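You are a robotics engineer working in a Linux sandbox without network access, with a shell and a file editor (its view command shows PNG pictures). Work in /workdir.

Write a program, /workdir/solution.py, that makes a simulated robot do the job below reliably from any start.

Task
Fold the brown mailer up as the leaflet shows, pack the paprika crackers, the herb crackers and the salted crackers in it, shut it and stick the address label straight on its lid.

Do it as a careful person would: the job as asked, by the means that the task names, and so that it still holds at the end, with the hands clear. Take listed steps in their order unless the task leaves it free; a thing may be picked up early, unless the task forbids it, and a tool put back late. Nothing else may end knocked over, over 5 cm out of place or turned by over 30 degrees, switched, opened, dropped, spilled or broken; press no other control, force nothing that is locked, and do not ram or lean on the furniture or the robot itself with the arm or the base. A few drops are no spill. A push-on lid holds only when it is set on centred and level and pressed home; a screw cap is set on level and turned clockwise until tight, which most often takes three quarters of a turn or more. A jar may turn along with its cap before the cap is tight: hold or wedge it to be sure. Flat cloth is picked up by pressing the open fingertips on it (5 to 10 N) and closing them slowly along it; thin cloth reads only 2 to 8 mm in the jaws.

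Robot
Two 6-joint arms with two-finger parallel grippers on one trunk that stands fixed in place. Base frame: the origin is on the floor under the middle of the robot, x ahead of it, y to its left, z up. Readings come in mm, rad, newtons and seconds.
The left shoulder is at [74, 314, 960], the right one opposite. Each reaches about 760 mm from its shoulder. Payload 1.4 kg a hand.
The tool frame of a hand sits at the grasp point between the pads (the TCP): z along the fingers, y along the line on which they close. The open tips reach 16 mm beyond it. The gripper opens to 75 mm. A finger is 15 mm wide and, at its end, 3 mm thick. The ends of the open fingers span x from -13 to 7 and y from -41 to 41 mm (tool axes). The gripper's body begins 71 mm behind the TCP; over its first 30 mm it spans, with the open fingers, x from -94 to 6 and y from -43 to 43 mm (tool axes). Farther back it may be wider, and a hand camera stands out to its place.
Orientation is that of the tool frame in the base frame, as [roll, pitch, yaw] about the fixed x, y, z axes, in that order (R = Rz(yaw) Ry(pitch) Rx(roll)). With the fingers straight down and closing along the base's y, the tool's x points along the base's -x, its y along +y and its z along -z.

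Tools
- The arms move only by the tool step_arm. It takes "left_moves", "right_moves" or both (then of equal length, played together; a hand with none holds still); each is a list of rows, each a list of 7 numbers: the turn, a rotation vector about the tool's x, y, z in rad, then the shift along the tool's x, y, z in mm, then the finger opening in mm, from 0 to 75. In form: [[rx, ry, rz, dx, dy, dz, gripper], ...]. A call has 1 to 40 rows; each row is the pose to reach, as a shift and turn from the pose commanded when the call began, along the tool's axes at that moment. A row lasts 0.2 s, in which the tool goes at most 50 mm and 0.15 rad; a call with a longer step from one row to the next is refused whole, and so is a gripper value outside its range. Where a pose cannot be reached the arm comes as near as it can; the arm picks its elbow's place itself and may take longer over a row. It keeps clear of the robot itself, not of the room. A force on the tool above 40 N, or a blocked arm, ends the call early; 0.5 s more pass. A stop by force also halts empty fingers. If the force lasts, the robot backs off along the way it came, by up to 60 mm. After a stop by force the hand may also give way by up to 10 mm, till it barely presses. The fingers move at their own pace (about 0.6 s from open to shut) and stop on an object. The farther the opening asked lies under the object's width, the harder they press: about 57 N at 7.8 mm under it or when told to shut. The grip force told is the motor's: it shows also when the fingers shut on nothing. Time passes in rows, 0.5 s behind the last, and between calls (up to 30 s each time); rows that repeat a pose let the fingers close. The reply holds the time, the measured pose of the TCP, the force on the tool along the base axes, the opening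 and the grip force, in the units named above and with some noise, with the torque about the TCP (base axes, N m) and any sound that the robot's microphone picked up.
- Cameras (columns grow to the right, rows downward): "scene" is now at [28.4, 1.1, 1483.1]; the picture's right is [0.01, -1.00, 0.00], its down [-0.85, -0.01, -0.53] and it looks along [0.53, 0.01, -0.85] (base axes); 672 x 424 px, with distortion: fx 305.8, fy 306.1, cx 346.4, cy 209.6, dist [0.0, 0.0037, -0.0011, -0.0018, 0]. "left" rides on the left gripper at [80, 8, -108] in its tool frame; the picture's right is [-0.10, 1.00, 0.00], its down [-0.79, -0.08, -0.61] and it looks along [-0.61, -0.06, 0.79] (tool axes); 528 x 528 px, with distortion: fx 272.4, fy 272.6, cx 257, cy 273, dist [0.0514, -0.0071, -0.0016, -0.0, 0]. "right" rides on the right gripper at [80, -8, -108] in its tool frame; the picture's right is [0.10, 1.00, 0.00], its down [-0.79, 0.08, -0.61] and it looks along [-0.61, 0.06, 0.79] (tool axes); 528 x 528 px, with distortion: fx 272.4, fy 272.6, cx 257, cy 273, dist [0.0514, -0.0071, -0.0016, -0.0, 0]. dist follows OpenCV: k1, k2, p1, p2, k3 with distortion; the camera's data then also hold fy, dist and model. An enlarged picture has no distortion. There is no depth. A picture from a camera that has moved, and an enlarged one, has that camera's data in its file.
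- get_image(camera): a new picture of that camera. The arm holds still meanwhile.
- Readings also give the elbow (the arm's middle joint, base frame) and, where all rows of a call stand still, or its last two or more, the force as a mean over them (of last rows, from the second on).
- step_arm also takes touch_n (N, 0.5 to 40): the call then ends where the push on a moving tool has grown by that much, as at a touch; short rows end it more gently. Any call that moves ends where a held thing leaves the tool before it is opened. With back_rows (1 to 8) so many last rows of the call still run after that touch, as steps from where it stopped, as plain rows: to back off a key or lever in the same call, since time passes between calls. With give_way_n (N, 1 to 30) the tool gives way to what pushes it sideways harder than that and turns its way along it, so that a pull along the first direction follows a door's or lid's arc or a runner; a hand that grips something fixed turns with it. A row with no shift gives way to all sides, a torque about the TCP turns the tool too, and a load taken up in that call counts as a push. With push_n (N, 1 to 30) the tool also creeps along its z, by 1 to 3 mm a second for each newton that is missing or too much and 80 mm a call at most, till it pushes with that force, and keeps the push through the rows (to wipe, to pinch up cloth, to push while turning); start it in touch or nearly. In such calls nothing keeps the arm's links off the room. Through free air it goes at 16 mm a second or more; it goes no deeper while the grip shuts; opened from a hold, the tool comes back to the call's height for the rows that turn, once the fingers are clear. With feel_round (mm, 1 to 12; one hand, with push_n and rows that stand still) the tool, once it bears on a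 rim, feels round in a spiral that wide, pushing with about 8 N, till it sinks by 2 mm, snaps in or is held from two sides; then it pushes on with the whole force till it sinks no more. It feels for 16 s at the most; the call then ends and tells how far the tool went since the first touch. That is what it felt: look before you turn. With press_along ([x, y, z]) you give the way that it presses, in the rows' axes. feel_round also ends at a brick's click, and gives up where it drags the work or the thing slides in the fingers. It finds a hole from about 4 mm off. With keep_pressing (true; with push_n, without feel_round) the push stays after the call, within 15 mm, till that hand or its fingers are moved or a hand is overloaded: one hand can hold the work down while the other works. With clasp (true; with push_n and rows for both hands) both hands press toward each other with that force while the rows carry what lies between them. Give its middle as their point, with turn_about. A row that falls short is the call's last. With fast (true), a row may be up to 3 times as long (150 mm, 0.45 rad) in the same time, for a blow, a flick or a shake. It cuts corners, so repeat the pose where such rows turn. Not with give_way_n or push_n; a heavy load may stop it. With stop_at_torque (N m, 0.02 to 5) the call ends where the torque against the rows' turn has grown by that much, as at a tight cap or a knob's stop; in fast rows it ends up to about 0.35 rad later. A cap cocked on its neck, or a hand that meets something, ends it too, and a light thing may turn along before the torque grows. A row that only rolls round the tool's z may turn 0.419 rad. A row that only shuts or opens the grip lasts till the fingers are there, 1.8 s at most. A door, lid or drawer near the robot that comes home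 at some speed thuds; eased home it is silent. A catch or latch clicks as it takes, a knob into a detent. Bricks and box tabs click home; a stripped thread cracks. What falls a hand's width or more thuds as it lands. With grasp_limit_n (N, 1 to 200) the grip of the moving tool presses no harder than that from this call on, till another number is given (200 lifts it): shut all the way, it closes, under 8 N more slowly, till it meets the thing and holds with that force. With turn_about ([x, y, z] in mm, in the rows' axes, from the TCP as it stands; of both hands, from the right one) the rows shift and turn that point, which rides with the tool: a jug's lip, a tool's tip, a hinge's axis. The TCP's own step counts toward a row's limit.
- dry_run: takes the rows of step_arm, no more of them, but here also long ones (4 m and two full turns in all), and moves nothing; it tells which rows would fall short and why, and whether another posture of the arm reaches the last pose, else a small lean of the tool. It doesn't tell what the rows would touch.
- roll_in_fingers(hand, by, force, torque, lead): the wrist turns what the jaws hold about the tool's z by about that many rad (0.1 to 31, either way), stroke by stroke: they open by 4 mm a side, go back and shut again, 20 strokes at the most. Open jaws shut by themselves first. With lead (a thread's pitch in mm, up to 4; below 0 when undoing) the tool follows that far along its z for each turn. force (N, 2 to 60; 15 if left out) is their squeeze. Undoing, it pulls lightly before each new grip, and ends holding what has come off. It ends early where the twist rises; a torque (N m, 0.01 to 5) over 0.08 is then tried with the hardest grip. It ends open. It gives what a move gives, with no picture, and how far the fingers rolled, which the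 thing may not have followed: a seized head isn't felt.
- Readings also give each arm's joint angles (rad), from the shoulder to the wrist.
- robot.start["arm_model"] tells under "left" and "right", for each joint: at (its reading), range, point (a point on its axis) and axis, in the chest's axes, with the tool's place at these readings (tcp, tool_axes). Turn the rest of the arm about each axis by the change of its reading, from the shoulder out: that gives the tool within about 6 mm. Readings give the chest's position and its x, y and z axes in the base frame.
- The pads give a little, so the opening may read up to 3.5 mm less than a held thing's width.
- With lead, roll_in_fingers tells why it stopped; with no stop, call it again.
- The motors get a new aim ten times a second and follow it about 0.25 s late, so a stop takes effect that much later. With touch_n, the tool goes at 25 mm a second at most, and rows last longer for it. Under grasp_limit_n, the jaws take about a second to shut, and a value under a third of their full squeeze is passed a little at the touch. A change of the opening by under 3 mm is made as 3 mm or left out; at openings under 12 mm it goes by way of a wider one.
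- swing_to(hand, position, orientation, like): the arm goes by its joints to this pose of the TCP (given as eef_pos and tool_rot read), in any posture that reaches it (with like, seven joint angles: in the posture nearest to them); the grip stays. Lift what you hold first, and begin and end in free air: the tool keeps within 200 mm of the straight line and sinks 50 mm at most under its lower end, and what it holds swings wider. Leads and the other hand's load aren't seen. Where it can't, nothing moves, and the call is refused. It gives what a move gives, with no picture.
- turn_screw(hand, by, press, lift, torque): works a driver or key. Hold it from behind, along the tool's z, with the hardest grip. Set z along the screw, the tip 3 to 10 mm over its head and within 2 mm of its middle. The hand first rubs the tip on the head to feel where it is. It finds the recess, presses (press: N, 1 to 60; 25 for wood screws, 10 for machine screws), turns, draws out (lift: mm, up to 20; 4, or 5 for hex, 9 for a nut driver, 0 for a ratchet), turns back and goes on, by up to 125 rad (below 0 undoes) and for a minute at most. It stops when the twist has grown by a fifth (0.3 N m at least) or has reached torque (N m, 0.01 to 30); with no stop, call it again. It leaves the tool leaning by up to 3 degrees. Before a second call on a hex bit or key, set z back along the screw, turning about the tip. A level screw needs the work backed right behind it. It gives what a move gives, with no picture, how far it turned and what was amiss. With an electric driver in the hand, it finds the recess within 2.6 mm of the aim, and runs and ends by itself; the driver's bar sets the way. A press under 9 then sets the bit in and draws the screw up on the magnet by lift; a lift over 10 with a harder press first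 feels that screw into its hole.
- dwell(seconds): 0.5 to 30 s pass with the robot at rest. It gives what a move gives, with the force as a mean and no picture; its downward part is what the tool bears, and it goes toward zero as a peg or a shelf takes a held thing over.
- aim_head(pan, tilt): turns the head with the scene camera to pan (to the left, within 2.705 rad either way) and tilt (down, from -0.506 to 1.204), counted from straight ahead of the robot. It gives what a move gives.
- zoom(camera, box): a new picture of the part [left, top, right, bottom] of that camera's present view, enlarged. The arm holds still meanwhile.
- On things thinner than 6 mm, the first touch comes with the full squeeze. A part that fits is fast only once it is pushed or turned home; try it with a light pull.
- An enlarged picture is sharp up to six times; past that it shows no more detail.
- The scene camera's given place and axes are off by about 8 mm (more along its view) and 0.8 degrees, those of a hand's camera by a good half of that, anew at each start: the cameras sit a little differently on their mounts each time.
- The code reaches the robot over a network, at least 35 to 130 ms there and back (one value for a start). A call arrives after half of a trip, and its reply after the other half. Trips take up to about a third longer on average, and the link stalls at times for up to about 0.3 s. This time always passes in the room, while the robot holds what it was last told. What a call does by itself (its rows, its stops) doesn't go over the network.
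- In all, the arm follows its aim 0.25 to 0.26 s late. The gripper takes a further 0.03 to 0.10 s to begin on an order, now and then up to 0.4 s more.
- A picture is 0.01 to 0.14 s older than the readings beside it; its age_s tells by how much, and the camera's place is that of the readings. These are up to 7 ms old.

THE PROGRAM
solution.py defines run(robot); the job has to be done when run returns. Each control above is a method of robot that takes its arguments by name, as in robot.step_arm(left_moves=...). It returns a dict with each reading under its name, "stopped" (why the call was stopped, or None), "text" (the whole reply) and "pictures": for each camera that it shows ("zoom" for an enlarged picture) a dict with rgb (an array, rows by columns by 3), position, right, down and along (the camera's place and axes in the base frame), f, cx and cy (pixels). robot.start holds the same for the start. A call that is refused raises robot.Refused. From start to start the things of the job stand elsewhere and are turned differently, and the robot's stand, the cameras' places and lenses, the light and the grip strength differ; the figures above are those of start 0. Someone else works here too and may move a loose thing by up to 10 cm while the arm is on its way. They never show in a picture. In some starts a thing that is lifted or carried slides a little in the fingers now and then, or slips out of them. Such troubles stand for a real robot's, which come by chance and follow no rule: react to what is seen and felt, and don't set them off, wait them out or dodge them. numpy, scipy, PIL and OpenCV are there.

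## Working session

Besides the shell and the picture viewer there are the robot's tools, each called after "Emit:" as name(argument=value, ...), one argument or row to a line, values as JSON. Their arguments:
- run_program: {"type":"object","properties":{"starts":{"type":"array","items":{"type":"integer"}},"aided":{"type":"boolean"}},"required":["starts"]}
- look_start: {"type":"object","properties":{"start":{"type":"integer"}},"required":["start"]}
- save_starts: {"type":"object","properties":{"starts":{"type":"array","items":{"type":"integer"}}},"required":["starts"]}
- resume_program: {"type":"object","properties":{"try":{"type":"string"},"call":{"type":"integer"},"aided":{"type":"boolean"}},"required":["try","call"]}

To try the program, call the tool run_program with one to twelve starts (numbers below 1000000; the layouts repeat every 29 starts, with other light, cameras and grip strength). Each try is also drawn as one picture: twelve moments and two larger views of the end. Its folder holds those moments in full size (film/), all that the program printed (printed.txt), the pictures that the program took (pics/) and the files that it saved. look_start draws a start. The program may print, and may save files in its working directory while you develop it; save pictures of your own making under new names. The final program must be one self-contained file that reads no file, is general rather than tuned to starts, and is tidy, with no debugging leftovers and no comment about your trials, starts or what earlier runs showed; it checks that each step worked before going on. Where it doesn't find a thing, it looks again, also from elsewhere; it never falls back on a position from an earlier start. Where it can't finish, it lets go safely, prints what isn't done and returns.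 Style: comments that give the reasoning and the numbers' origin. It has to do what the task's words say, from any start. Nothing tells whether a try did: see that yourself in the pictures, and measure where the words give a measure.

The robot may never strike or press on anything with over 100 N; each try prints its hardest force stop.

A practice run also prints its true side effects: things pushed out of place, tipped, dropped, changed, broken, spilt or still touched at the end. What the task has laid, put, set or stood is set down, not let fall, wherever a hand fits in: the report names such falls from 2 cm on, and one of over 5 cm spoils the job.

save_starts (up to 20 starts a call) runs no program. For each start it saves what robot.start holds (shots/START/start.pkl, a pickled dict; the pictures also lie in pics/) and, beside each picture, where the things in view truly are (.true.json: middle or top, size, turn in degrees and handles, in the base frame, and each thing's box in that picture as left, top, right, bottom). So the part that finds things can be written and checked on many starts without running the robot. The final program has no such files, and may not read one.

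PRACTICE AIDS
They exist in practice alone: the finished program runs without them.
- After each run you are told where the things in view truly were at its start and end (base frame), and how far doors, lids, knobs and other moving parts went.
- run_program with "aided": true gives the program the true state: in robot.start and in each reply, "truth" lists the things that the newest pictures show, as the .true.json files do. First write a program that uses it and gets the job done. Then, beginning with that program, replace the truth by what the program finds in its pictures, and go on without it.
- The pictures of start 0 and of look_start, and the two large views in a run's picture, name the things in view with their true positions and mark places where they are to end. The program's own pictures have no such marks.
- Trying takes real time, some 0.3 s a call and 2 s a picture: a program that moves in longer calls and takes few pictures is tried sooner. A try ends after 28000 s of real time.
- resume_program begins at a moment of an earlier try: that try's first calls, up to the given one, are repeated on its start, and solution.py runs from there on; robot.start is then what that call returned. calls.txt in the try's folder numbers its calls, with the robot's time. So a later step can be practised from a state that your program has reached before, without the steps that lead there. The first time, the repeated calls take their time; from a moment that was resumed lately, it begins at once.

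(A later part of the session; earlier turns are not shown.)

Emit:
run_program(
  starts=[27,28,116,117,118,119,120,121,122,123,124,125],
)

```text
start 27: the program ran to its end; ended at 75 s after 57 calls; force stops 0; side effects: none; picture: runs/092_start27/film.png
truly, at the start (base frame, mm): brown mailer middle [335.0, -104.0, 741.0], turned -90.0 degrees; paprika crackers middle [415.0, 212.0, 753.0], turned -102.0 degrees; brown mailer inside top [339.0, -104.0, 743.0], turned -90.0 degrees; herb crackers middle [487.0, 193.0, 753.0], turned -109.0 degrees; salted crackers middle [560.0, 174.0, 753.0], turned -103.0 degrees; brown mailer front wall middle [249.0, -104.0, 741.0], turned to 0.0 degrees (shut 90.0, open 0.0); brown mailer right front ear middle [251.0, -224.0, 741.0], turned to -0.0 degrees (shut 90.0, open 0.0); brown mailer right outer wall middle [336.0, -231.0, 741.0], turned to -0.0 degrees (shut 90.0, open 0.0); brown mailer right wall top middle [336.0, -263.0, 741.0], turned to 0.0 degrees (shut 90.0, open 0.0); brown mailer back wall middle [420.0, -103.0, 741.0], turned to -0.0 degrees (shut 90.0, open 0.0); brown mailer right back ear middle [420.0, -223.0, 741.0], turned to 0.0 degrees (shut 90.0, open 0.0); brown mailer right inner wall middle [336.0, -295.0, 741.0], turned to 0.0 degrees (shut 90.0, open 0.0); brown mailer left front ear middle [250.0, 16.0, 741.0], turned to -0.0 degrees (shut 90.0, open 0.0); brown mailer left outer wall middle [334.0, 24.0, 741.0], turned to -0.0 degrees (shut 90.0, open 0.0); brown mailer left back ear middle [418.0, 17.0, 741.0], turned to 0.0 degrees (shut 90.0, open 0.0); brown mailer lid middle [504.0, -102.0, 741.0], turned to -0.0 degrees (shut 90.0, open 0.0)
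truly, at the end (base frame, mm): brown mailer middle [335.0, -104.0, 741.0], turned -90.0 degrees; paprika crackers middle [415.0, 212.0, 753.0], turned -102.0 degrees; brown mailer inside top [339.0, -104.0, 743.0], turned -90.0 degrees; herb crackers middle [487.0, 193.0, 753.0], turned -109.0 degrees; salted crackers middle [560.0, 174.0, 753.0], turned -103.0 degrees; address label middle [281.0, -518.0, 815.0], turned -84.0 degrees; label feeder middle [324.0, -513.0, 777.0], turned -84.0 degrees; brown mailer right inner wall middle [336.0, -295.0, 741.0], turned to 0.0 degrees (shut 90.0, open 0.0); brown mailer right wall top middle [336.0, -263.0, 741.0], turned to 0.0 degrees (shut 90.0, open 0.0); brown mailer right outer wall middle [336.0, -231.0, 741.0], turned to -0.0 degrees (shut 90.0, open 0.0); brown mailer right back ear middle [420.0, -223.0, 741.0], turned to 0.0 degrees (shut 90.0, open 0.0); brown mailer right lid wing middle [506.0, -211.0, 741.0], turned to 0.0 degrees (shut 90.0, open 0.0); order tray middle [487.0, 193.0, 746.0], turned -105.0 degrees; brown mailer right front ear middle [251.0, -224.0, 741.0], turned to -0.0 degrees (shut 90.0, open 0.0); brown mailer back wall middle [420.0, -103.0, 741.0], turned to -0.0 degrees (shut 90.0, open 0.0)
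truly, parts that move: brown mailer front wall turns from 90 (shut) to 0 (open) degrees: 0 at the start, 0 to 0 on the way, 0 at the end; brown mailer right front ear turns from 90 (shut) to 0 (open) degrees: -0 at the start, -0 to -0 on the way, -0 at the end; brown mailer right outer wall turns from 90 (shut) to 0 (open) degrees: -0 at the start, -0 to -0 on the way, -0 at the end; brown mailer right wall top turns from 90 (shut) to 0 (open) degrees: 0 at the start, 0 to 0 on the way, 0 at the end; brown mailer back wall turns from 90 (shut) to 0 (open) degrees: -0 at the start, -0 to -0 on the way, -0 at the end; brown mailer right back ear turns from 90 (shut) to 0 (open) degrees: 0 at the start, 0 to 0 on the way, 0 at the end; brown mailer right inner wall turns from 90 (shut) to 0 (open) degrees: 0 at the start, 0 to 0 on the way, 0 at the end; brown mailer left front ear turns from 90 (shut) to 0 (open) degrees: -0 at the start, -0 to -0 on the way, -0 at the end
survey the table: the table's edge is not to be seen
back off: unsupported operand type(s) for +: 'NoneType' and 'int'
raise the back wall: unsupported operand type(s) for -: 'NoneType' and 'int'
back off: unsupported operand type(s) for +: 'NoneType' and 'int'
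raise the back wall: unsupported operand type(s) for -: 'NoneType' and 'int'
back off: unsupported operand type(s) for +: 'NoneType' and 'int'
raise the back wall: unsupported operand type(s) for -: 'NoneType' and 'int'
back off: unsupported operand type(s) for +: 'NoneType' and 'int'
raise the back wall: unsupported operand type(s) for -: 'NoneType' and 'int'
back off: unsupported operand type(s) for +: 'NoneType' and 'int'
Not done: raise the back wall, raise the front wall, fold the left ears in, fold the right ears in, raise side wall 1, raise side wall 2, roll side wall 1 over, roll side wall 2 over, pack cracker box 1, pack cracker box 2, pack cracker box 3, fold the lid's flaps, shut the lid, stick the label on

start 28: the program ran to its end; ended at 393 s after 179 calls; force stops 1, the hardest at 40 N; side effects: none; picture: runs/092_start28/film.png
truly, at the start (base frame, mm): brown mailer middle [418.0, -8.0, 741.0], turned -73.0 degrees; paprika crackers middle [569.0, 271.0, 753.0], turned 81.0 degrees; brown mailer inside top [422.0, -7.0, 743.0], turned -73.0 degrees; herb crackers middle [496.0, 287.0, 753.0], turned 74.0 degrees; salted crackers middle [422.0, 303.0, 753.0], turned 80.0 degrees; address label middle [434.0, -407.0, 815.0], turned -92.0 degrees; brown mailer front wall middle [337.0, -33.0, 741.0], turned to 0.0 degrees (shut 90.0, open 0.0); brown mailer right front ear middle [372.0, -147.0, 741.0], turned to -0.0 degrees (shut 90.0, open 0.0); brown mailer right outer wall middle [455.0, -131.0, 741.0], turned to -0.0 degrees (shut 90.0, open 0.0); brown mailer right wall top middle [464.0, -162.0, 741.0], turned to 0.0 degrees (shut 90.0, open 0.0); brown mailer right inner wall middle [473.0, -192.0, 741.0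], turned to 0.0 degrees (shut 90.0, open 0.0); brown mailer left front ear middle [304.0, 82.0, 741.0], turned to -0.0 degrees (shut 90.0, open 0.0); brown mailer right back ear middle [533.0, -99.0, 741.0], turned to 0.0 degrees (shut 90.0, open 0.0); brown mailer back wall middle [501.0, 16.0, 741.0], turned to -0.0 degrees (shut 90.0, open 0.0); brown mailer left outer wall middle [382.0, 114.0, 741.0], turned to -0.0 degrees (shut 90.0, open 0.0); brown mailer left wall top middle [373.0, 145.0, 741.0], turned to 0.0 degrees (shut 90.0, open 0.0)
truly, at the end (base frame, mm): brown mailer middle [476.0, -44.0, 741.0], turned -100.0 degrees; paprika crackers middle [569.0, 271.0, 753.0], turned 81.0 degrees; brown mailer inside top [480.0, -45.0, 743.0], turned -100.0 degrees; herb crackers middle [496.0, 287.0, 753.0], turned 74.0 degrees; salted crackers middle [422.0, 303.0, 753.0], turned 80.0 degrees; address label middle [434.0, -407.0, 815.0], turned -92.0 degrees; label feeder middle [477.0, -408.0, 777.0], turned -92.0 degrees; brown mailer right inner wall middle [442.0, -233.0, 742.0], turned to 0.1 degrees (shut 90.0, open 0.0); order tray middle [496.0, 287.0, 746.0], turned 78.0 degrees; brown mailer right lid wing middle [594.0, -175.0, 820.0], turned to -2.1 degrees (shut 90.0, open 0.0); brown mailer right wall top middle [448.0, -202.0, 742.0], turned to -0.2 degrees (shut 90.0, open 0.0); brown mailer right front ear middle [416.0, -137.0, 775.0], turned to 74.0 degrees (shut 90.0, open 0.0); brown mailer right back ear middle [530.0, -176.0, 761.0], turned to 0.8 degrees (shut 90.0, open 0.0); brown mailer right outer wall middle [454.0, -170.0, 742.0], turned to 0.1 degrees (shut 90.0, open 0.0); brown mailer left inner wall middle [510.0,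 144.0, 742.0], turned to -0.0 degrees (shut 90.0, open 0.0)
truly, parts that move: brown mailer front wall turns from 90 (shut) to 0 (open) degrees: 0 at the start, -3.3 to 128.7 on the way, 71.8 at the end; brown mailer right front ear turns from 90 (shut) to 0 (open) degrees: -0 at the start, -0 to 147.1 on the way, 74 at the end; brown mailer right outer wall turns from 90 (shut) to 0 (open) degrees: -0 at the start, -0.5 to 2.9 on the way, 0.1 at the end; brown mailer right wall top turns from 90 (shut) to 0 (open) degrees: 0 at the start, -0.2 to 1.2 on the way, -0.2 at the end; brown mailer right inner wall turns from 90 (shut) to 0 (open) degrees: 0 at the start, 0 to 0.9 on the way, 0.1 at the end; brown mailer left front ear turns from 90 (shut) to 0 (open) degrees: -0 at the start, -0 to 144.7 on the way, 72.4 at the end; brown mailer right back ear turns from 90 (shut) to 0 (open) degrees: 0 at the start, -1.5 to 0.8 on the way, 0.8 at the end; brown mailer back wall turns from 90 (shut) to 0 (open) degrees: -0 at the start, -0.9 to 58.4 on the way, 44.2 at the end
fold the right ears in: the arm was stopped: stopped in row 13 (left hand): the force on the tool passed its limit at 40 N (the readings are from after the stop); the commanded pose is now the measured one
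Not done: fold the right ears in, raise side wall 1, raise side wall 2, roll side wall 1 over, roll side wall 2 over, pack cracker box 1, pack cracker box 2, pack cracker box 3, fold the lid's flaps, shut the lid, stick the label on

start 116: the program ran to its end; ended at 783 s after 377 calls; force stops 0; side effects: none; picture: runs/092_start116/film.png
truly, at the start (base frame, mm): brown mailer middle [451.0, -2.0, 741.0], turned -77.0 degrees; paprika crackers middle [433.0, 319.0, 753.0], turned -85.0 degrees; brown mailer inside top [455.0, -1.0, 743.0], turned -77.0 degrees; herb crackers middle [508.0, 321.0, 753.0], turned -92.0 degrees; salted crackers middle [582.0, 324.0, 753.0], turned -86.0 degrees; address label middle [492.0, -350.0, 815.0], turned -90.0 degrees; brown mailer right front ear middle [397.0, -138.0, 741.0], turned to -0.0 degrees (shut 90.0, open 0.0); brown mailer front wall middle [368.0, -22.0, 741.0], turned to 0.0 degrees (shut 90.0, open 0.0); brown mailer right outer wall middle [480.0, -126.0, 741.0], turned to -0.0 degrees (shut 90.0, open 0.0); brown mailer right wall top middle [488.0, -157.0, 741.0], turned to 0.0 degrees (shut 90.0, open 0.0); brown mailer right inner wall middle [495.0, -188.0, 741.0], turned to 0.0 degrees (shut 90.0, open 0.0); brown mailer left front ear middle [341.0, 95.0, 741.0], turned to -0.0 degrees (shut 90.0, open 0.0); brown mailer right back ear middle [561.0, -99.0, 741.0], turned to 0.0 degrees (shut 90.0, open 0.0); brown mailer left outer wall middle [421.0, 122.0, 741.0], turned to -0.0 degrees (shut 90.0, open 0.0); brown mailer back wall middle [534.0, 18.0, 741.0], turned to -0.0 degrees (shut 90.0, open 0.0); brown mailer left wall top middle [414.0, 154.0, 741.0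], turned to 0.0 degrees (shut 90.0, open 0.0)
truly, at the end (base frame, mm): brown mailer middle [410.0, -20.0, 741.0], turned -87.0 degrees; salted crackers middle [412.0, 31.0, 752.0], turned 3.0 degrees; address label middle [411.0, -41.0, 799.0], turned -87.0 degrees; label feeder middle [535.0, -350.0, 777.0], turned -90.0 degrees; spice jar middle [223.0, -573.0, 1340.0], turned -177.0 degrees; order tray middle [507.0, 322.0, 746.0], turned -88.0 degrees; brown mailer right wall top middle [414.0, -115.0, 799.0], turned to 92.4 degrees (shut 90.0, open 0.0); brown mailer right outer wall middle [415.0, -119.0, 771.0], turned to 89.5 degrees (shut 90.0, open 0.0); brown mailer right front ear middle [383.0, -117.0, 770.0], turned to 89.5 degrees (shut 90.0, open 0.0); brown mailer right lid wing middle [414.0, -107.0, 776.0], turned to 90.3 degrees (shut 90.0, open 0.0); brown mailer right inner wall middle [414.0, -112.0, 771.0], turned to 86.9 degrees (shut 90.0, open 0.0); brown mailer left wall top middle [405.0, 75.0, 799.0], turned to 92.5 degrees (shut 90.0, open 0.0); brown mailer left outer wall middle [405.0, 78.0, 771.0], turned to 89.5 degrees (shut 90.0, open 0.0); bag of roasted peanuts middle [86.0, -578.0, 1385.0], turned 179.0 degrees
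truly, parts that move: brown mailer right front ear turns from 90 (shut) to 0 (open) degrees: -0 at the start, -0 to 144.5 on the way, 89.5 at the end; brown mailer front wall turns from 90 (shut) to 0 (open) degrees: 0 at the start, -4 to 129.4 on the way, 89.2 at the end; brown mailer right outer wall turns from 90 (shut) to 0 (open) degrees: -0 at the start, -0 to 90.3 on the way, 89.5 at the end; brown mailer right wall top turns from 90 (shut) to 0 (open) degrees: 0 at the start, 0 to 98.2 on the way, 92.4 at the end; brown mailer right inner wall turns from 90 (shut) to 0 (open) degrees: 0 at the start, 0 to 112.3 on the way, 86.9 at the end; brown mailer left front ear turns from 90 (shut) to 0 (open) degrees: -0 at the start, -0 to 146.4 on the way, 89.5 at the end; brown mailer right back ear turns from 90 (shut) to 0 (open) degrees: 0 at the start, -0.1 to 152.8 on the way, 89.5 at the end; brown mailer left outer wall turns from 90 (shut) to 0 (open) degrees: -0 at the start, -0.7 to 90.6 on the way, 89.5 at the end
The label lies 0.1 degrees from straight.
The mailer is packed, shut and labelled.

start 117: the program ran to its end; ended at 755 s after 365 calls; force stops 0; side effects: none; picture: runs/092_start117/film.png
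truly, at the start (base frame, mm): brown mailer middle [408.0, -48.0, 741.0], turned -93.0 degrees; paprika crackers middle [403.0, 325.0, 753.0], turned -85.0 degrees; brown mailer inside top [412.0, -48.0, 743.0], turned -93.0 degrees; herb crackers middle [478.0, 328.0, 753.0], turned -92.0 degrees; salted crackers middle [553.0, 331.0, 753.0], turned -86.0 degrees; address label middle [424.0, -404.0, 815.0], turned -94.0 degrees; brown mailer right front ear middle [319.0, -164.0, 741.0], turned to -0.0 degrees (shut 90.0, open 0.0); brown mailer front wall middle [323.0, -44.0, 741.0], turned to 0.0 degrees (shut 90.0, open 0.0); brown mailer left inner wall middle [417.0, 144.0, 741.0], turned to 0.0 degrees (shut 90.0, open 0.0); brown mailer right outer wall middle [402.0, -175.0, 741.0], turned to -0.0 degrees (shut 90.0, open 0.0); brown mailer right wall top middle [401.0, -208.0, 741.0], turned to 0.0 degrees (shut 90.0, open 0.0); brown mailer left wall top middle [415.0, 112.0, 741.0], turned to 0.0 degrees (shut 90.0, open 0.0); brown mailer left front ear middle [329.0, 76.0, 741.0], turned to -0.0 degrees (shut 90.0, open 0.0); brown mailer right inner wall middle [400.0, -239.0, 741.0], turned to 0.0 degrees (shut 90.0, open 0.0); brown mailer left outer wall middle [414.0, 80.0, 741.0], turned to -0.0 degrees (shut 90.0, open 0.0); order tray middle [478.0, 328.0, 746.0], turned -88.0 degrees
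truly, at the end (base frame, mm): brown mailer middle [427.0, -11.0, 741.0], turned -87.0 degrees; salted crackers middle [430.0, 39.0, 752.0], turned 3.0 degrees; address label middle [426.0, -33.0, 799.0], turned -88.0 degrees; label feeder middle [467.0, -407.0, 777.0], turned -94.0 degrees; order tray middle [478.0, 328.0, 746.0], turned -88.0 degrees; spice jar middle [173.0, -623.0, 1340.0], turned -177.0 degrees; brown mailer right wall top middle [431.0, -106.0, 799.0], turned to 91.4 degrees (shut 90.0, open 0.0); brown mailer left wall top middle [422.0, 84.0, 799.0], turned to 92.7 degrees (shut 90.0, open 0.0); brown mailer right outer wall middle [431.0, -110.0, 771.0], turned to 89.5 degrees (shut 90.0, open 0.0); brown mailer right front ear middle [399.0, -108.0, 770.0], turned to 89.5 degrees (shut 90.0, open 0.0); brown mailer right lid wing middle [431.0, -98.0, 776.0], turned to 89.9 degrees (shut 90.0, open 0.0); brown mailer right inner wall middle [431.0, -102.0, 771.0], turned to 87.9 degrees (shut 90.0, open 0.0); brown mailer left outer wall middle [422.0, 87.0, 771.0], turned to 89.5 degrees (shut 90.0, open 0.0); brown mailer left front ear middle [390.0, 82.0, 770.0], turned to 89.5 degrees (shut 90.0, open 0.0); brown mailer left inner wall middle [422.0, 80.0, 771.0], turned to 86.6 degrees (shut 90.0, open 0.0); brown mailer left lid wing middle [423.0, 71.0, 776.0], turned to 103.2 degrees (shut 90.0, open 0.0)
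truly, parts that move: brown mailer right front ear turns from 90 (shut) to 0 (open) degrees: -0 at the start, -0 to 147.7 on the way, 89.5 at the end; brown mailer front wall turns from 90 (shut) to 0 (open) degrees: 0 at the start, -3.2 to 128.4 on the way, 89.2 at the end; brown mailer left inner wall turns from 90 (shut) to 0 (open) degrees: 0 at the start, 0 to 109.5 on the way, 86.6 at the end; brown mailer right outer wall turns from 90 (shut) to 0 (open) degrees: -0 at the start, -1.3 to 90.6 on the way, 89.5 at the end; brown mailer right wall top turns from 90 (shut) to 0 (open) degrees: 0 at the start, -0.2 to 93.1 on the way, 91.4 at the end; brown mailer left wall top turns from 90 (shut) to 0 (open) degrees: 0 at the start, -0.1 to 98.6 on the way, 92.7 at the end; brown mailer left front ear turns from 90 (shut) to 0 (open) degrees: -0 at the start, -0 to 148.8 on the way, 89.5 at the end; brown mailer right inner wall turns from 90 (shut) to 0 (open) degrees: 0 at the start, 0 to 111.8 on the way, 87.9 at the end
The label lies 1.0 degrees from straight.
The mailer is packed, shut and labelled.

start 118: the program ran to its end; ended at 742 s after 372 calls; force stops 0; side effects: none; picture: runs/092_start118/film.png
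truly, at the start (base frame, mm): brown mailer middle [477.0, 116.0, 741.0], turned -82.0 degrees; paprika crackers middle [440.0, 446.0, 753.0], turned -80.0 degrees; brown mailer inside top [481.0, 116.0, 743.0], turned -82.0 degrees; herb crackers middle [515.0, 456.0, 753.0], turned -87.0 degrees; salted crackers middle [589.0, 466.0, 753.0], turned -81.0 degrees; address label middle [420.0, -218.0, 815.0], turned -96.0 degrees; brown mailer right front ear middle [411.0, -15.0, 741.0], turned to -0.0 degrees (shut 90.0, open 0.0); brown mailer front wall middle [393.0, 103.0, 741.0], turned to 0.0 degrees (shut 90.0, open 0.0); brown mailer right outer wall middle [496.0, -10.0, 741.0], turned to -0.0 degrees (shut 90.0, open 0.0); brown mailer right wall top middle [500.0, -42.0, 741.0], turned to 0.0 degrees (shut 90.0, open 0.0); brown mailer left front ear middle [376.0, 222.0, 741.0], turned to -0.0 degrees (shut 90.0, open 0.0); brown mailer right inner wall middle [505.0, -74.0, 741.0], turned to 0.0 degrees (shut 90.0, open 0.0); label feeder middle [462.0, -223.0, 777.0], turned -96.0 degrees; brown mailer left outer wall middle [458.0, 242.0, 741.0], turned to -0.0 degrees (shut 90.0, open 0.0); brown mailer right back ear middle [578.0, 9.0, 741.0], turned to 0.0 degrees (shut 90.0, open 0.0); brown mailer back wall middle [562.0, 128.0, 741.0], turned to -0.0 degrees (shut 90.0, open 0.0)
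truly, at the end (base frame, mm): brown mailer middle [425.0, 6.0, 741.0], turned -85.0 degrees; salted crackers middle [427.0, 52.0, 752.0], turned -174.0 degrees; address label middle [427.0, -18.0, 799.0], turned -86.0 degrees; spice jar middle [419.0, -473.0, 1340.0], turned 168.0 degrees; label feeder middle [462.0, -223.0, 777.0], turned -96.0 degrees; order tray middle [515.0, 456.0, 746.0], turned -83.0 degrees; brown mailer left wall top middle [416.0, 101.0, 799.0], turned to 92.7 degrees (shut 90.0, open 0.0); brown mailer right wall top middle [433.0, -89.0, 799.0], turned to 92.4 degrees (shut 90.0, open 0.0); brown mailer left outer wall middle [416.0, 104.0, 771.0], turned to 89.5 degrees (shut 90.0, open 0.0); brown mailer left inner wall middle [416.0, 97.0, 771.0], turned to 86.6 degrees (shut 90.0, open 0.0); brown mailer left front ear middle [384.0, 98.0, 770.0], turned to 89.5 degrees (shut 90.0, open 0.0); brown mailer left lid wing middle [418.0, 88.0, 776.0], turned to 103.2 degrees (shut 90.0, open 0.0); brown mailer right outer wall middle [433.0, -92.0, 771.0], turned to 89.5 degrees (shut 90.0, open 0.0); brown mailer right front ear middle [401.0, -92.0, 770.0], turned to 89.5 degrees (shut 90.0, open 0.0); brown mailer right lid wing middle [433.0, -81.0, 776.0], turned to 90.0 degrees (shut 90.0, open 0.0); brown mailer right inner wall middle [433.0, -85.0, 771.0], turned to 86.9 degrees (shut 90.0, open 0.0)
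truly, parts that move: brown mailer right front ear turns from 90 (shut) to 0 (open) degrees: -0 at the start, -0 to 144.7 on the way, 89.5 at the end; brown mailer front wall turns from 90 (shut) to 0 (open) degrees: 0 at the start, -4.2 to 128.4 on the way, 89.2 at the end; brown mailer right outer wall turns from 90 (shut) to 0 (open) degrees: -0 at the start, -0 to 90.4 on the way, 89.5 at the end; brown mailer right wall top turns from 90 (shut) to 0 (open) degrees: 0 at the start, -0.1 to 98.8 on the way, 92.4 at the end; brown mailer left front ear turns from 90 (shut) to 0 (open) degrees: -0 at the start, -0 to 148.2 on the way, 89.5 at the end; brown mailer right inner wall turns from 90 (shut) to 0 (open) degrees: 0 at the start, 0 to 111.4 on the way, 86.9 at the end; brown mailer left outer wall turns from 90 (shut) to 0 (open) degrees: -0 at the start, -0.7 to 90.5 on the way, 89.5 at the end; brown mailer right back ear turns from 90 (shut) to 0 (open) degrees: 0 at the start, -0.3 to 153.6 on the way, 89.5 at the end
The label lies 0.8 degrees from straight.
The mailer is packed, shut and labelled.

start 119: the program ran to its end; ended at 758 s after 367 calls; force stops 0; side effects: none; picture: runs/092_start119/film.png
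truly, at the start (base frame, mm): brown mailer middle [434.0, -58.0, 741.0], turned -86.0 degrees; paprika crackers middle [390.0, 270.0, 753.0], turned -87.0 degrees; brown mailer inside top [438.0, -57.0, 743.0], turned -86.0 degrees; herb crackers middle [465.0, 270.0, 753.0], turned -94.0 degrees; salted crackers middle [540.0, 270.0, 753.0], turned -88.0 degrees; address label middle [426.0, -414.0, 815.0], turned -91.0 degrees; label feeder middle [469.0, -415.0, 777.0], turned -91.0 degrees; brown mailer right inner wall middle [446.0, -249.0, 741.0], turned to 0.0 degrees (shut 90.0, open 0.0); brown mailer right front ear middle [358.0, -183.0, 741.0], turned to -0.0 degrees (shut 90.0, open 0.0); brown mailer right wall top middle [444.0, -217.0, 741.0], turned to 0.0 degrees (shut 90.0, open 0.0); brown mailer right outer wall middle [442.0, -185.0, 741.0], turned to -0.0 degrees (shut 90.0, open 0.0); order tray middle [465.0, 270.0, 746.0], turned -90.0 degrees; brown mailer right back ear middle [526.0, -171.0, 741.0], turned to 0.0 degrees (shut 90.0, open 0.0); brown mailer front wall middle [349.0, -63.0, 741.0], turned to 0.0 degrees (shut 90.0, open 0.0)
truly, at the end (base frame, mm): brown mailer middle [423.0, -18.0, 741.0], turned -82.0 degrees; salted crackers middle [418.0, 31.0, 752.0], turned 8.0 degrees; address label middle [422.0, -40.0, 799.0], turned -82.0 degrees; label feeder middle [469.0, -415.0, 777.0], turned -91.0 degrees; order tray middle [465.0, 270.0, 746.0], turned -90.0 degrees; brown mailer right wall top middle [436.0, -112.0, 799.0], turned to 91.8 degrees (shut 90.0, open 0.0); brown mailer right front ear middle [404.0, -116.0, 770.0], turned to 89.5 degrees (shut 90.0, open 0.0); brown mailer right outer wall middle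 [436.0, -115.0, 771.0], turned to 89.5 degrees (shut 90.0, open 0.0); brown mailer left wall top middle [410.0, 77.0, 799.0], turned to 93.9 degrees (shut 90.0, open 0.0); brown mailer right lid wing middle [435.0, -104.0, 776.0], turned to 90.3 degrees (shut 90.0, open 0.0); brown mailer right inner wall middle [435.0, -108.0, 771.0], turned to 87.5 degrees (shut 90.0, open 0.0); brown mailer left outer wall middle [410.0, 80.0, 771.0], turned to 89.5 degrees (shut 90.0, open 0.0); brown mailer left inner wall middle [411.0, 73.0, 771.0], turned to 85.4 degrees (shut 90.0, open 0.0); brown mailer left front ear middle [379.0, 73.0, 770.0], turned to 89.5 degrees (shut 90.0, open 0.0)
truly, parts that move: brown mailer right inner wall turns from 90 (shut) to 0 (open) degrees: 0 at the start, 0 to 111.8 on the way, 87.5 at the end; brown mailer right front ear turns from 90 (shut) to 0 (open) degrees: -0 at the start, -0 to 146.6 on the way, 89.5 at the end; brown mailer right wall top turns from 90 (shut) to 0 (open) degrees: 0 at the start, -0.1 to 98.5 on the way, 91.8 at the end; brown mailer right outer wall turns from 90 (shut) to 0 (open) degrees: -0 at the start, -1.1 to 90.5 on the way, 89.5 at the end; brown mailer right back ear turns from 90 (shut) to 0 (open) degrees: 0 at the start, -1 to 154.1 on the way, 89.5 at the end; brown mailer front wall turns from 90 (shut) to 0 (open) degrees: 0 at the start, -4.3 to 129 on the way, 89.2 at the end; brown mailer left inner wall turns from 90 (shut) to 0 (open) degrees: 0 at the start, 0 to 109.5 on the way, 85.4 at the end; brown mailer left front ear turns from 90 (shut) to 0 (open) degrees: -0 at the start, -0 to 146.5 on the way, 89.5 at the end
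The label lies 0.4 degrees from straight.
The mailer is packed, shut and labelled.

start 120: the program ran to its end; ended at 868 s after 402 calls; force stops 1, the hardest at 42 N; side effects: none; picture: runs/092_start120/film.png
truly, at the start (base frame, mm): brown mailer middle [426.0, 41.0, 741.0], turned -101.0 degrees; paprika crackers middle [432.0, 415.0, 753.0], turned -94.0 degrees; brown mailer inside top [430.0, 40.0, 743.0], turned -101.0 degrees; herb crackers middle [506.0, 406.0, 753.0], turned -101.0 degrees; salted crackers middle [581.0, 396.0, 753.0], turned -95.0 degrees; address label middle [426.0, -313.0, 815.0], turned -87.0 degrees; label feeder middle [469.0, -310.0, 777.0], turned -87.0 degrees; brown mailer right inner wall middle [390.0, -147.0, 741.0], turned to 0.0 degrees (shut 90.0, open 0.0); order tray middle [506.0, 406.0, 746.0], turned -97.0 degrees; brown mailer right wall top middle [396.0, -116.0, 741.0], turned to 0.0 degrees (shut 90.0, open 0.0); brown mailer right outer wall middle [402.0, -84.0, 741.0], turned to -0.0 degrees (shut 90.0, open 0.0); brown mailer right front ear middle [321.0, -61.0, 741.0], turned to -0.0 degrees (shut 90.0, open 0.0); brown mailer right back ear middle [486.0, -93.0, 741.0], turned to 0.0 degrees (shut 90.0, open 0.0); brown mailer left front ear middle [367.0, 175.0, 741.0], turned to -0.0 degrees (shut 90.0, open 0.0); brown mailer left inner wall middle [463.0, 229.0, 741.0], turned to 0.0 degrees (shut 90.0, open 0.0)
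truly, at the end (base frame, mm): brown mailer middle [438.0, 84.0, 741.0], turned -104.0 degrees; paprika crackers middle [432.0, 415.0, 753.0], turned -94.0 degrees; brown mailer inside top [442.0, 83.0, 743.0], turned -104.0 degrees; herb crackers middle [506.0, 406.0, 753.0], turned -101.0 degrees; salted crackers middle [581.0, 396.0, 753.0], turned -95.0 degrees; address label middle [426.0, -313.0, 815.0], turned -87.0 degrees; label feeder middle [469.0, -310.0, 777.0], turned -87.0 degrees; brown mailer left lid wing middle [526.0, 174.0, 855.0], turned to -2.3 degrees (shut 90.0, open 0.0); brown mailer left wall top middle [461.0, 177.0, 800.0], turned to 89.4 degrees (shut 90.0, open 0.0); order tray middle [506.0, 406.0, 746.0], turned -97.0 degrees; brown mailer tuck flap middle [503.0, 68.0, 934.0], turned to 1.0 degrees (shut 90.0, open 0.0); brown mailer left front ear middle [431.0, 184.0, 769.0], turned to 89.5 degrees (shut 90.0, open 0.0); brown mailer left outer wall middle [462.0, 180.0, 771.0], turned to 89.5 degrees (shut 90.0, open 0.0); brown mailer left inner wall middle [461.0, 173.0, 771.0], turned to 89.9 degrees (shut 90.0, open 0.0); brown mailer left back ear middle [493.0, 169.0, 770.0], turned to 89.5 degrees (shut 90.0, open 0.0); brown mailer lid middle [498.0, 69.0, 854.0], turned to -1.4 degrees (shut 90.0, open 0.0)
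truly, parts that move: brown mailer right inner wall turns from 90 (shut) to 0 (open) degrees: 0 at the start, 0 to 7.7 on the way, 0.4 at the end; brown mailer right wall top turns from 90 (shut) to 0 (open) degrees: 0 at the start, 0 to 8.7 on the way, 0.3 at the end; brown mailer right outer wall turns from 90 (shut) to 0 (open) degrees: -0 at the start, -0 to 88.7 on the way, 11.3 at the end; brown mailer right front ear turns from 90 (shut) to 0 (open) degrees: -0 at the start, -0 to 145.2 on the way, 79 at the end; brown mailer right back ear turns from 90 (shut) to 0 (open) degrees: 0 at the start, -0.5 to 150.1 on the way, 75.5 at the end; brown mailer left front ear turns from 90 (shut) to 0 (open) degrees: -0 at the start, -0 to 143.9 on the way, 89.5 at the end; brown mailer left inner wall turns from 90 (shut) to 0 (open) degrees: 0 at the start, -0.2 to 109.4 on the way, 89.9 at the end; brown mailer left wall top turns from 90 (shut) to 0 (open) degrees: 0 at the start, -0.2 to 95.9 on the way, 89.4 at the end
roll side wall 1 over: the arm was stopped: stopped in row 5 (left hand): the force on the tool passed its limit at 42 N (the readings are from after the stop); the commanded pose is now the measured one
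roll side wall 2 over: the tabs of the right side do not click
roll side wall 2 over: the tabs of the right side do not click
roll side wall 2 over: the tabs of the right side do not click
roll side wall 2 over: the tabs of the right side do not click
Not done: roll side wall 2 over, pack cracker box 1, pack cracker box 2, pack cracker box 3, fold the lid's flaps, shut the lid, stick the label on

start 121: the program ran to its end; ended at 793 s after 397 calls; force stops 0; side effects: none; picture: runs/092_start121/film.png
truly, at the start (base frame, mm): brown mailer middle [450.0, -120.0, 741.0], turned -90.0 degrees; paprika crackers middle [415.0, 313.0, 753.0], turned -174.0 degrees; brown mailer inside top [454.0, -120.0, 743.0], turned -90.0 degrees; herb crackers middle [419.0, 238.0, 753.0], turned 179.0 degrees; salted crackers middle [422.0, 163.0, 753.0], turned -175.0 degrees; address label middle [442.0, -450.0, 815.0], turned -90.0 degrees; brown mailer front wall middle [365.0, -120.0, 741.0], turned to 0.0 degrees (shut 90.0, open 0.0); brown mailer right front ear middle [366.0, -240.0, 741.0], turned to -0.0 degrees (shut 90.0, open 0.0); brown mailer right outer wall middle [450.0, -248.0, 741.0], turned to -0.0 degrees (shut 90.0, open 0.0); brown mailer right wall top middle [450.0, -280.0, 741.0], turned to 0.0 degrees (shut 90.0, open 0.0); brown mailer right inner wall middle [450.0, -312.0, 741.0], turned to 0.0 degrees (shut 90.0, open 0.0); brown mailer left front ear middle [366.0, 0.0, 741.0], turned to -0.0 degrees (shut 90.0, open 0.0); brown mailer back wall middle [536.0, -120.0, 741.0], turned to -0.0 degrees (shut 90.0, open 0.0); brown mailer right back ear middle [534.0, -240.0, 741.0], turned to 0.0 degrees (shut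 90.0, open 0.0); brown mailer left outer wall middle [450.0, 8.0, 741.0], turned to -0.0 degrees (shut 90.0, open 0.0); brown mailer left wall top middle [450.0, 40.0, 741.0], turned to 0.0 degrees (shut 90.0, open 0.0)
truly, at the end (base frame, mm): brown mailer middle [449.0, -47.0, 741.0], turned -91.0 degrees; salted crackers middle [459.0, 4.0, 752.0], turned 178.0 degrees; address label middle [449.0, -70.0, 799.0], turned -91.0 degrees; label feeder middle [485.0, -450.0, 777.0], turned -90.0 degrees; order tray middle [419.0, 238.0, 746.0], turned -177.0 degrees; brown mailer right wall top middle [447.0, -142.0, 799.0], turned to 92.3 degrees (shut 90.0, open 0.0); brown mailer right front ear middle [415.0, -141.0, 770.0], turned to 89.5 degrees (shut 90.0, open 0.0); brown mailer right outer wall middle [447.0, -145.0, 771.0], turned to 89.5 degrees (shut 90.0, open 0.0); brown mailer right lid wing middle [448.0, -134.0, 776.0], turned to 90.0 degrees (shut 90.0, open 0.0); brown mailer right inner wall middle [447.0, -138.0, 771.0], turned to 87.0 degrees (shut 90.0, open 0.0); brown mailer left wall top middle [450.0, 48.0, 799.0], turned to 92.9 degrees (shut 90.0, open 0.0)
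truly, parts that move: brown mailer front wall turns from 90 (shut) to 0 (open) degrees: 0 at the start, -3.7 to 128.6 on the way, 89.2 at the end; brown mailer right front ear turns from 90 (shut) to 0 (open) degrees: -0 at the start, -0 to 145.3 on the way, 89.5 at the end; brown mailer right outer wall turns from 90 (shut) to 0 (open) degrees: -0 at the start, -2.3 to 90.5 on the way, 89.5 at the end; brown mailer right wall top turns from 90 (shut) to 0 (open) degrees: 0 at the start, -0.3 to 95.9 on the way, 92.3 at the end; brown mailer right inner wall turns from 90 (shut) to 0 (open) degrees: 0 at the start, 0 to 111 on the way, 87 at the end; brown mailer left front ear turns from 90 (shut) to 0 (open) degrees: -0 at the start, -0 to 143.9 on the way, 89.5 at the end; brown mailer back wall turns from 90 (shut) to 0 (open) degrees: -0 at the start, -1.4 to 91.3 on the way, 91.1 at the end; brown mailer right back ear turns from 90 (shut) to 0 (open) degrees: 0 at the start, 0 to 138.5 on the way, 89.5 at the end
fold the lid's flaps: the left hand has not got what it should hold
The label lies 0.5 degrees from straight.
The mailer is packed, shut and labelled.

start 122: the program ran to its end; ended at 768 s after 370 calls; force stops 0; side effects: none; picture: runs/092_start122/film.png
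truly, at the start (base frame, mm): brown mailer middle [477.0, 100.0, 741.0], turned -75.0 degrees; paprika crackers middle [440.0, 420.0, 753.0], turned -87.0 degrees; brown mailer inside top [480.0, 102.0, 743.0], turned -75.0 degrees; herb crackers middle [515.0, 420.0, 753.0], turned -94.0 degrees; salted crackers middle [590.0, 420.0, 753.0], turned -88.0 degrees; address label middle [455.0, -264.0, 815.0], turned -96.0 degrees; label feeder middle [497.0, -269.0, 777.0], turned -96.0 degrees; brown mailer left inner wall middle [426.0, 285.0, 741.0], turned to 0.0 degrees (shut 90.0, open 0.0); brown mailer left wall top middle [435.0, 255.0, 741.0], turned to 0.0 degrees (shut 90.0, open 0.0); brown mailer left front ear middle [364.0, 194.0, 741.0], turned to -0.0 degrees (shut 90.0, open 0.0); brown mailer left outer wall middle [443.0, 224.0, 741.0], turned to -0.0 degrees (shut 90.0, open 0.0); order tray middle [515.0, 420.0, 746.0], turned -90.0 degrees; brown mailer left back ear middle [526.0, 238.0, 741.0], turned to 0.0 degrees (shut 90.0, open 0.0); brown mailer front wall middle [394.0, 78.0, 741.0], turned to 0.0 degrees (shut 90.0, open 0.0); brown mailer left lid wing middle [613.0, 250.0, 741.0], turned to 0.0 degrees (shut 90.0, open 0.0); brown mailer right front ear middle [427.0, -37.0, 741.0], turned to -0.0 degrees (shut 90.0, open 0.0)
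truly, at the end (base frame, mm): brown mailer middle [417.0, -7.0, 741.0], turned -85.0 degrees; salted crackers middle [416.0, 41.0, 752.0], turned -175.0 degrees; address label middle [421.0, -31.0, 799.0], turned -86.0 degrees; label feeder middle [497.0, -269.0, 777.0], turned -96.0 degrees; order tray middle [515.0, 420.0, 746.0], turned -90.0 degrees; brown mailer right wall top middle [425.0, -102.0, 799.0], turned to 92.6 degrees (shut 90.0, open 0.0); brown mailer left wall top middle [409.0, 88.0, 799.0], turned to 91.9 degrees (shut 90.0, open 0.0); brown mailer right front ear middle [394.0, -105.0, 770.0], turned to 89.5 degrees (shut 90.0, open 0.0); brown mailer right outer wall middle [426.0, -105.0, 771.0], turned to 89.5 degrees (shut 90.0, open 0.0); brown mailer right lid wing middle [425.0, -93.0, 776.0], turned to 90.5 degrees (shut 90.0, open 0.0); brown mailer right inner wall middle [425.0, -98.0, 771.0], turned to 86.7 degrees (shut 90.0, open 0.0); brown mailer left outer wall middle [408.0, 91.0, 771.0], turned to 89.5 degrees (shut 90.0, open 0.0); brown mailer left inner wall middle [409.0, 84.0, 771.0], turned to 87.4 degrees (shut 90.0, open 0.0); brown mailer left front ear middle [377.0, 85.0, 770.0], turned to 89.5 degrees (shut 90.0, open 0.0); brown mailer left lid wing middle [410.0, 75.0, 776.0], turned to 103.2 degrees (shut 90.0, open 0.0)
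truly, parts that move: brown mailer left inner wall turns from 90 (shut) to 0 (open) degrees: 0 at the start, 0 to 110.3 on the way, 87.4 at the end; brown mailer left wall top turns from 90 (shut) to 0 (open) degrees: 0 at the start, -0.1 to 98.4 on the way, 91.9 at the end; brown mailer left front ear turns from 90 (shut) to 0 (open) degrees: -0 at the start, -0 to 149.5 on the way, 89.5 at the end; brown mailer left outer wall turns from 90 (shut) to 0 (open) degrees: -0 at the start, -2.1 to 90.4 on the way, 89.5 at the end; brown mailer left back ear turns from 90 (shut) to 0 (open) degrees: 0 at the start, -0.4 to 157.4 on the way, 89.5 at the end; brown mailer front wall turns from 90 (shut) to 0 (open) degrees: 0 at the start, -5.5 to 129 on the way, 89.1 at the end; brown mailer left lid wing turns from 90 (shut) to 0 (open) degrees: 0 at the start, -2.5 to 172 on the way, 103.2 at the end; brown mailer right front ear turns from 90 (shut) to 0 (open) degrees: -0 at the start, -0 to 146 on the way, 89.5 at the end
The label lies 1.1 degrees from straight.
The mailer is packed, shut and labelled.

start 123: the program ran to its end; ended at 756 s after 373 calls; force stops 0; side effects: none; picture: runs/092_start123/film.png
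truly, at the start (base frame, mm): brown mailer middle [409.0, -101.0, 741.0], turned -68.0 degrees; paprika crackers middle [516.0, 245.0, 753.0], turned -95.0 degrees; brown mailer inside top [413.0, -100.0, 743.0], turned -68.0 degrees; herb crackers middle [590.0, 234.0, 753.0], turned -102.0 degrees; salted crackers middle [665.0, 224.0, 753.0], turned -96.0 degrees; address label middle [401.0, -464.0, 815.0], turned -95.0 degrees; brown mailer front wall middle [330.0, -133.0, 741.0], turned to 0.0 degrees (shut 90.0, open 0.0); brown mailer right front ear middle [375.0, -244.0, 741.0], turned to -0.0 degrees (shut 90.0, open 0.0); brown mailer right outer wall middle [456.0, -220.0, 741.0], turned to -0.0 degrees (shut 90.0, open 0.0); brown mailer right wall top middle [468.0, -250.0, 741.0], turned to 0.0 degrees (shut 90.0, open 0.0); brown mailer right inner wall middle [480.0, -279.0, 741.0], turned to 0.0 degrees (shut 90.0, open 0.0); brown mailer left front ear middle [286.0, -21.0, 741.0], turned to -0.0 degrees (shut 90.0, open 0.0); brown mailer back wall middle [488.0, -69.0, 741.0], turned to -0.0 degrees (shut 90.0, open 0.0); brown mailer right back ear middle [532.0, -181.0, 741.0], turned to 0.0 degrees (shut 90.0, open 0.0); brown mailer left outer wall middle [361.0, 17.0, 741.0], turned to -0.0 degrees (shut 90.0, open 0.0); brown mailer left wall top middle [349.0, 47.0, 741.0], turned to 0.0 degrees (shut 90.0, open 0.0)
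truly, at the end (base frame, mm): brown mailer middle [422.0, -12.0, 741.0], turned -86.0 degrees; salted crackers middle [421.0, 38.0, 752.0], turned -176.0 degrees; address label middle [420.0, -33.0, 799.0], turned -86.0 degrees; label feeder middle [443.0, -468.0, 777.0], turned -95.0 degrees; brown mailer right wall top middle [429.0, -107.0, 799.0], turned to 91.9 degrees (shut 90.0, open 0.0); brown mailer left wall top middle [414.0, 83.0, 799.0], turned to 93.0 degrees (shut 90.0, open 0.0); order tray middle [590.0, 235.0, 746.0], turned -99.0 degrees; brown mailer right front ear middle [397.0, -109.0, 769.0], turned to 89.5 degrees (shut 90.0, open 0.0); brown mailer right outer wall middle [429.0, -110.0, 771.0], turned to 89.5 degrees (shut 90.0, open 0.0); brown mailer right lid wing middle [429.0, -98.0, 776.0], turned to 90.5 degrees (shut 90.0, open 0.0); brown mailer right inner wall middle [428.0, -103.0, 771.0], turned to 87.4 degrees (shut 90.0, open 0.0); brown mailer left outer wall middle [414.0, 87.0, 771.0], turned to 89.5 degrees (shut 90.0, open 0.0); brown mailer left inner wall middle [415.0, 80.0, 771.0], turned to 86.3 degrees (shut 90.0, open 0.0); brown mailer left front ear middle [383.0, 81.0, 769.0], turned to 89.5 degrees (shut 90.0, open 0.0); brown mailer left lid wing middle [416.0, 70.0, 776.0], turned to 103.2 degrees (shut 90.0, open 0.0)
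truly, parts that move: brown mailer front wall turns from 90 (shut) to 0 (open) degrees: 0 at the start, -3.2 to 128.9 on the way, 89.3 at the end; brown mailer right front ear turns from 90 (shut) to 0 (open) degrees: -0 at the start, -0 to 146.3 on the way, 89.5 at the end; brown mailer right outer wall turns from 90 (shut) to 0 (open) degrees: -0 at the start, -2.3 to 90.5 on the way, 89.5 at the end; brown mailer right wall top turns from 90 (shut) to 0 (open) degrees: 0 at the start, -0.2 to 98.5 on the way, 91.9 at the end; brown mailer right inner wall turns from 90 (shut) to 0 (open) degrees: 0 at the start, 0 to 110.6 on the way, 87.4 at the end; brown mailer left front ear turns from 90 (shut) to 0 (open) degrees: -0 at the start, -0 to 144.4 on the way, 89.5 at the end; brown mailer back wall turns from 90 (shut) to 0 (open) degrees: -0 at the start, -1 to 91.3 on the way, 91.1 at the end; brown mailer right back ear turns from 90 (shut) to 0 (open) degrees: 0 at the start, -0.2 to 154.3 on the way, 89.5 at the end
The label lies 0.4 degrees from straight.
The mailer is packed, shut and labelled.

start 124: the program ran to its end; ended at 814 s after 378 calls; force stops 0; side effects: none; picture: runs/092_start124/film.png
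truly, at the start (base frame, mm): brown mailer middle [393.0, -52.0, 741.0], turned -86.0 degrees; paprika crackers middle [393.0, 271.0, 753.0], turned -102.0 degrees; brown mailer inside top [397.0, -52.0, 743.0], turned -86.0 degrees; herb crackers middle [465.0, 251.0, 753.0], turned -109.0 degrees; salted crackers middle [538.0, 231.0, 753.0], turned -103.0 degrees; address label middle [392.0, -450.0, 815.0], turned -90.0 degrees; label feeder middle [435.0, -450.0, 777.0], turned -90.0 degrees; brown mailer right inner wall middle [404.0, -244.0, 741.0], turned to 0.0 degrees (shut 90.0, open 0.0); brown mailer right wall top middle [403.0, -212.0, 741.0], turned to 0.0 degrees (shut 90.0, open 0.0); brown mailer right front ear middle [316.0, -177.0, 741.0], turned to -0.0 degrees (shut 90.0, open 0.0); brown mailer right outer wall middle [401.0, -180.0, 741.0], turned to -0.0 degrees (shut 90.0, open 0.0); order tray middle [465.0, 251.0, 746.0], turned -105.0 degrees; spice jar middle [319.0, -673.0, 1340.0], turned 168.0 degrees; brown mailer right back ear middle [484.0, -167.0, 741.0], turned to 0.0 degrees (shut 90.0, open 0.0); brown mailer left inner wall middle [381.0, 139.0, 741.0], turned to 0.0 degrees (shut 90.0, open 0.0)
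truly, at the end (base frame, mm): brown mailer middle [408.0, -23.0, 741.0], turned -88.0 degrees; salted crackers middle [409.0, 29.0, 752.0], turned 1.0 degrees; address label middle [407.0, -45.0, 799.0], turned -88.0 degrees; label feeder middle [435.0, -450.0, 777.0], turned -90.0 degrees; order tray middle [466.0, 251.0, 746.0], turned -105.0 degrees; brown mailer right wall top middle [412.0, -118.0, 799.0], turned to 91.8 degrees (shut 90.0, open 0.0); brown mailer right outer wall middle [412.0, -121.0, 771.0], turned to 89.5 degrees (shut 90.0, open 0.0); brown mailer right front ear middle [380.0, -119.0, 770.0], turned to 89.5 degrees (shut 90.0, open 0.0); brown mailer right lid wing middle [412.0, -109.0, 776.0], turned to 91.4 degrees (shut 90.0, open 0.0); brown mailer right inner wall middle [412.0, -114.0, 771.0], turned to 87.5 degrees (shut 90.0, open 0.0); brown mailer left wall top middle [405.0, 73.0, 799.0], turned to 92.4 degrees (shut 90.0, open 0.0); brown mailer left outer wall middle [404.0, 76.0, 771.0], turned to 89.5 degrees (shut 90.0, open 0.0)
truly, parts that move: brown mailer right inner wall turns from 90 (shut) to 0 (open) degrees: 0 at the start, 0 to 109.9 on the way, 87.5 at the end; brown mailer right wall top turns from 90 (shut) to 0 (open) degrees: 0 at the start, -0.2 to 97.6 on the way, 91.8 at the end; brown mailer right front ear turns from 90 (shut) to 0 (open) degrees: -0 at the start, -0 to 146.8 on the way, 89.5 at the end; brown mailer right outer wall turns from 90 (shut) to 0 (open) degrees: -0 at the start, -0.9 to 90.5 on the way, 89.5 at the end; brown mailer right back ear turns from 90 (shut) to 0 (open) degrees: 0 at the start, -1.3 to 153 on the way, 89.5 at the end; brown mailer left inner wall turns from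 90 (shut) to 0 (open) degrees: 0 at the start, 0 to 109.6 on the way, 86.9 at the end; brown mailer left wall top turns from 90 (shut) to 0 (open) degrees: 0 at the start, -0.1 to 98.7 on the way, 92.4 at the end; brown mailer right lid wing turns from 90 (shut) to 0 (open) degrees: 0 at the start, -4.7 to 172 on the way, 91.4 at the end
The label lies 0.1 degrees from straight.
The mailer is packed, shut and labelled.

start 125: the program ran to its end; ended at 766 s after 369 calls; force stops 0; side effects: none; picture: runs/092_start125/film.png
truly, at the start (base frame, mm): brown mailer middle [451.0, 20.0, 741.0], turned -98.0 degrees; paprika crackers middle [422.0, 346.0, 753.0], turned -94.0 degrees; brown mailer inside top [455.0, 20.0, 743.0], turned -98.0 degrees; herb crackers middle [497.0, 337.0, 753.0], turned -101.0 degrees; salted crackers middle [571.0, 329.0, 753.0], turned -95.0 degrees; address label middle [443.0, -383.0, 815.0], turned -73.0 degrees; brown mailer right front ear middle [351.0, -86.0, 741.0], turned to -0.0 degrees (shut 90.0, open 0.0); brown mailer front wall middle [367.0, 32.0, 741.0], turned to 0.0 degrees (shut 90.0, open 0.0); brown mailer right outer wall middle [433.0, -106.0, 741.0], turned to -0.0 degrees (shut 90.0, open 0.0); brown mailer right wall top middle [428.0, -138.0, 741.0], turned to 0.0 degrees (shut 90.0, open 0.0); brown mailer right inner wall middle [423.0, -169.0, 741.0], turned to 0.0 degrees (shut 90.0, open 0.0); brown mailer left front ear middle [385.0, 151.0, 741.0], turned to -0.0 degrees (shut 90.0, open 0.0); brown mailer right back ear middle [517.0, -111.0, 741.0], turned to 0.0 degrees (shut 90.0, open 0.0); order tray middle [497.0, 337.0, 746.0], turned -97.0 degrees; brown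 mailer back wall middle [536.0, 8.0, 741.0], turned to -0.0 degrees (shut 90.0, open 0.0); brown mailer left outer wall middle [470.0, 146.0, 741.0], turned to -0.0 degrees (shut 90.0, open 0.0)
truly, at the end (base frame, mm): brown mailer middle [409.0, 12.0, 741.0], turned -84.0 degrees; salted crackers middle [409.0, 61.0, 752.0], turned -174.0 degrees; address label middle [409.0, -11.0, 799.0], turned -84.0 degrees; label feeder middle [484.0, -370.0, 777.0], turned -73.0 degrees; order tray middle [497.0, 337.0, 746.0], turned -97.0 degrees; brown mailer left wall top middle [399.0, 107.0, 799.0], turned to 92.3 degrees (shut 90.0, open 0.0); brown mailer left outer wall middle [399.0, 110.0, 771.0], turned to 89.5 degrees (shut 90.0, open 0.0); brown mailer right wall top middle [418.0, -82.0, 799.0], turned to 92.4 degrees (shut 90.0, open 0.0); brown mailer left inner wall middle [399.0, 103.0, 771.0], turned to 87.0 degrees (shut 90.0, open 0.0); brown mailer left front ear middle [367.0, 104.0, 769.0], turned to 89.5 degrees (shut 90.0, open 0.0); brown mailer left lid wing middle [401.0, 94.0, 776.0], turned to 103.1 degrees (shut 90.0, open 0.0); brown mailer right front ear middle [386.0, -86.0, 769.0], turned to 89.5 degrees (shut 90.0, open 0.0); brown mailer right outer wall middle [418.0, -86.0, 771.0], turned to 89.5 degrees (shut 90.0, open 0.0); brown mailer right lid wing middle [418.0, -74.0, 776.0], turned to 90.5 degrees (shut 90.0, open 0.0); brown mailer right inner wall middle [418.0, -79.0, 771.0], turned to 86.9 degrees (shut 90.0, open 0.0)
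truly, parts that move: brown mailer right front ear turns from 90 (shut) to 0 (open) degrees: -0 at the start, -0 to 146.2 on the way, 89.5 at the end; brown mailer front wall turns from 90 (shut) to 0 (open) degrees: 0 at the start, -4 to 129 on the way, 89.2 at the end; brown mailer right outer wall turns from 90 (shut) to 0 (open) degrees: -0 at the start, -0 to 90.4 on the way, 89.5 at the end; brown mailer right wall top turns from 90 (shut) to 0 (open) degrees: 0 at the start, -0.4 to 98.6 on the way, 92.4 at the end; brown mailer right inner wall turns from 90 (shut) to 0 (open) degrees: 0 at the start, -0.3 to 110.2 on the way, 86.9 at the end; brown mailer left front ear turns from 90 (shut) to 0 (open) degrees: -0 at the start, -0 to 144.4 on the way, 89.5 at the end; brown mailer right back ear turns from 90 (shut) to 0 (open) degrees: 0 at the start, -0.1 to 150.8 on the way, 89.5 at the end; brown mailer back wall turns from 90 (shut) to 0 (open) degrees: -0 at the start, -2.5 to 91.3 on the way, 91.1 at the end
The label lies 0.4 degrees from straight.
The mailer is packed, shut and labelled.
```

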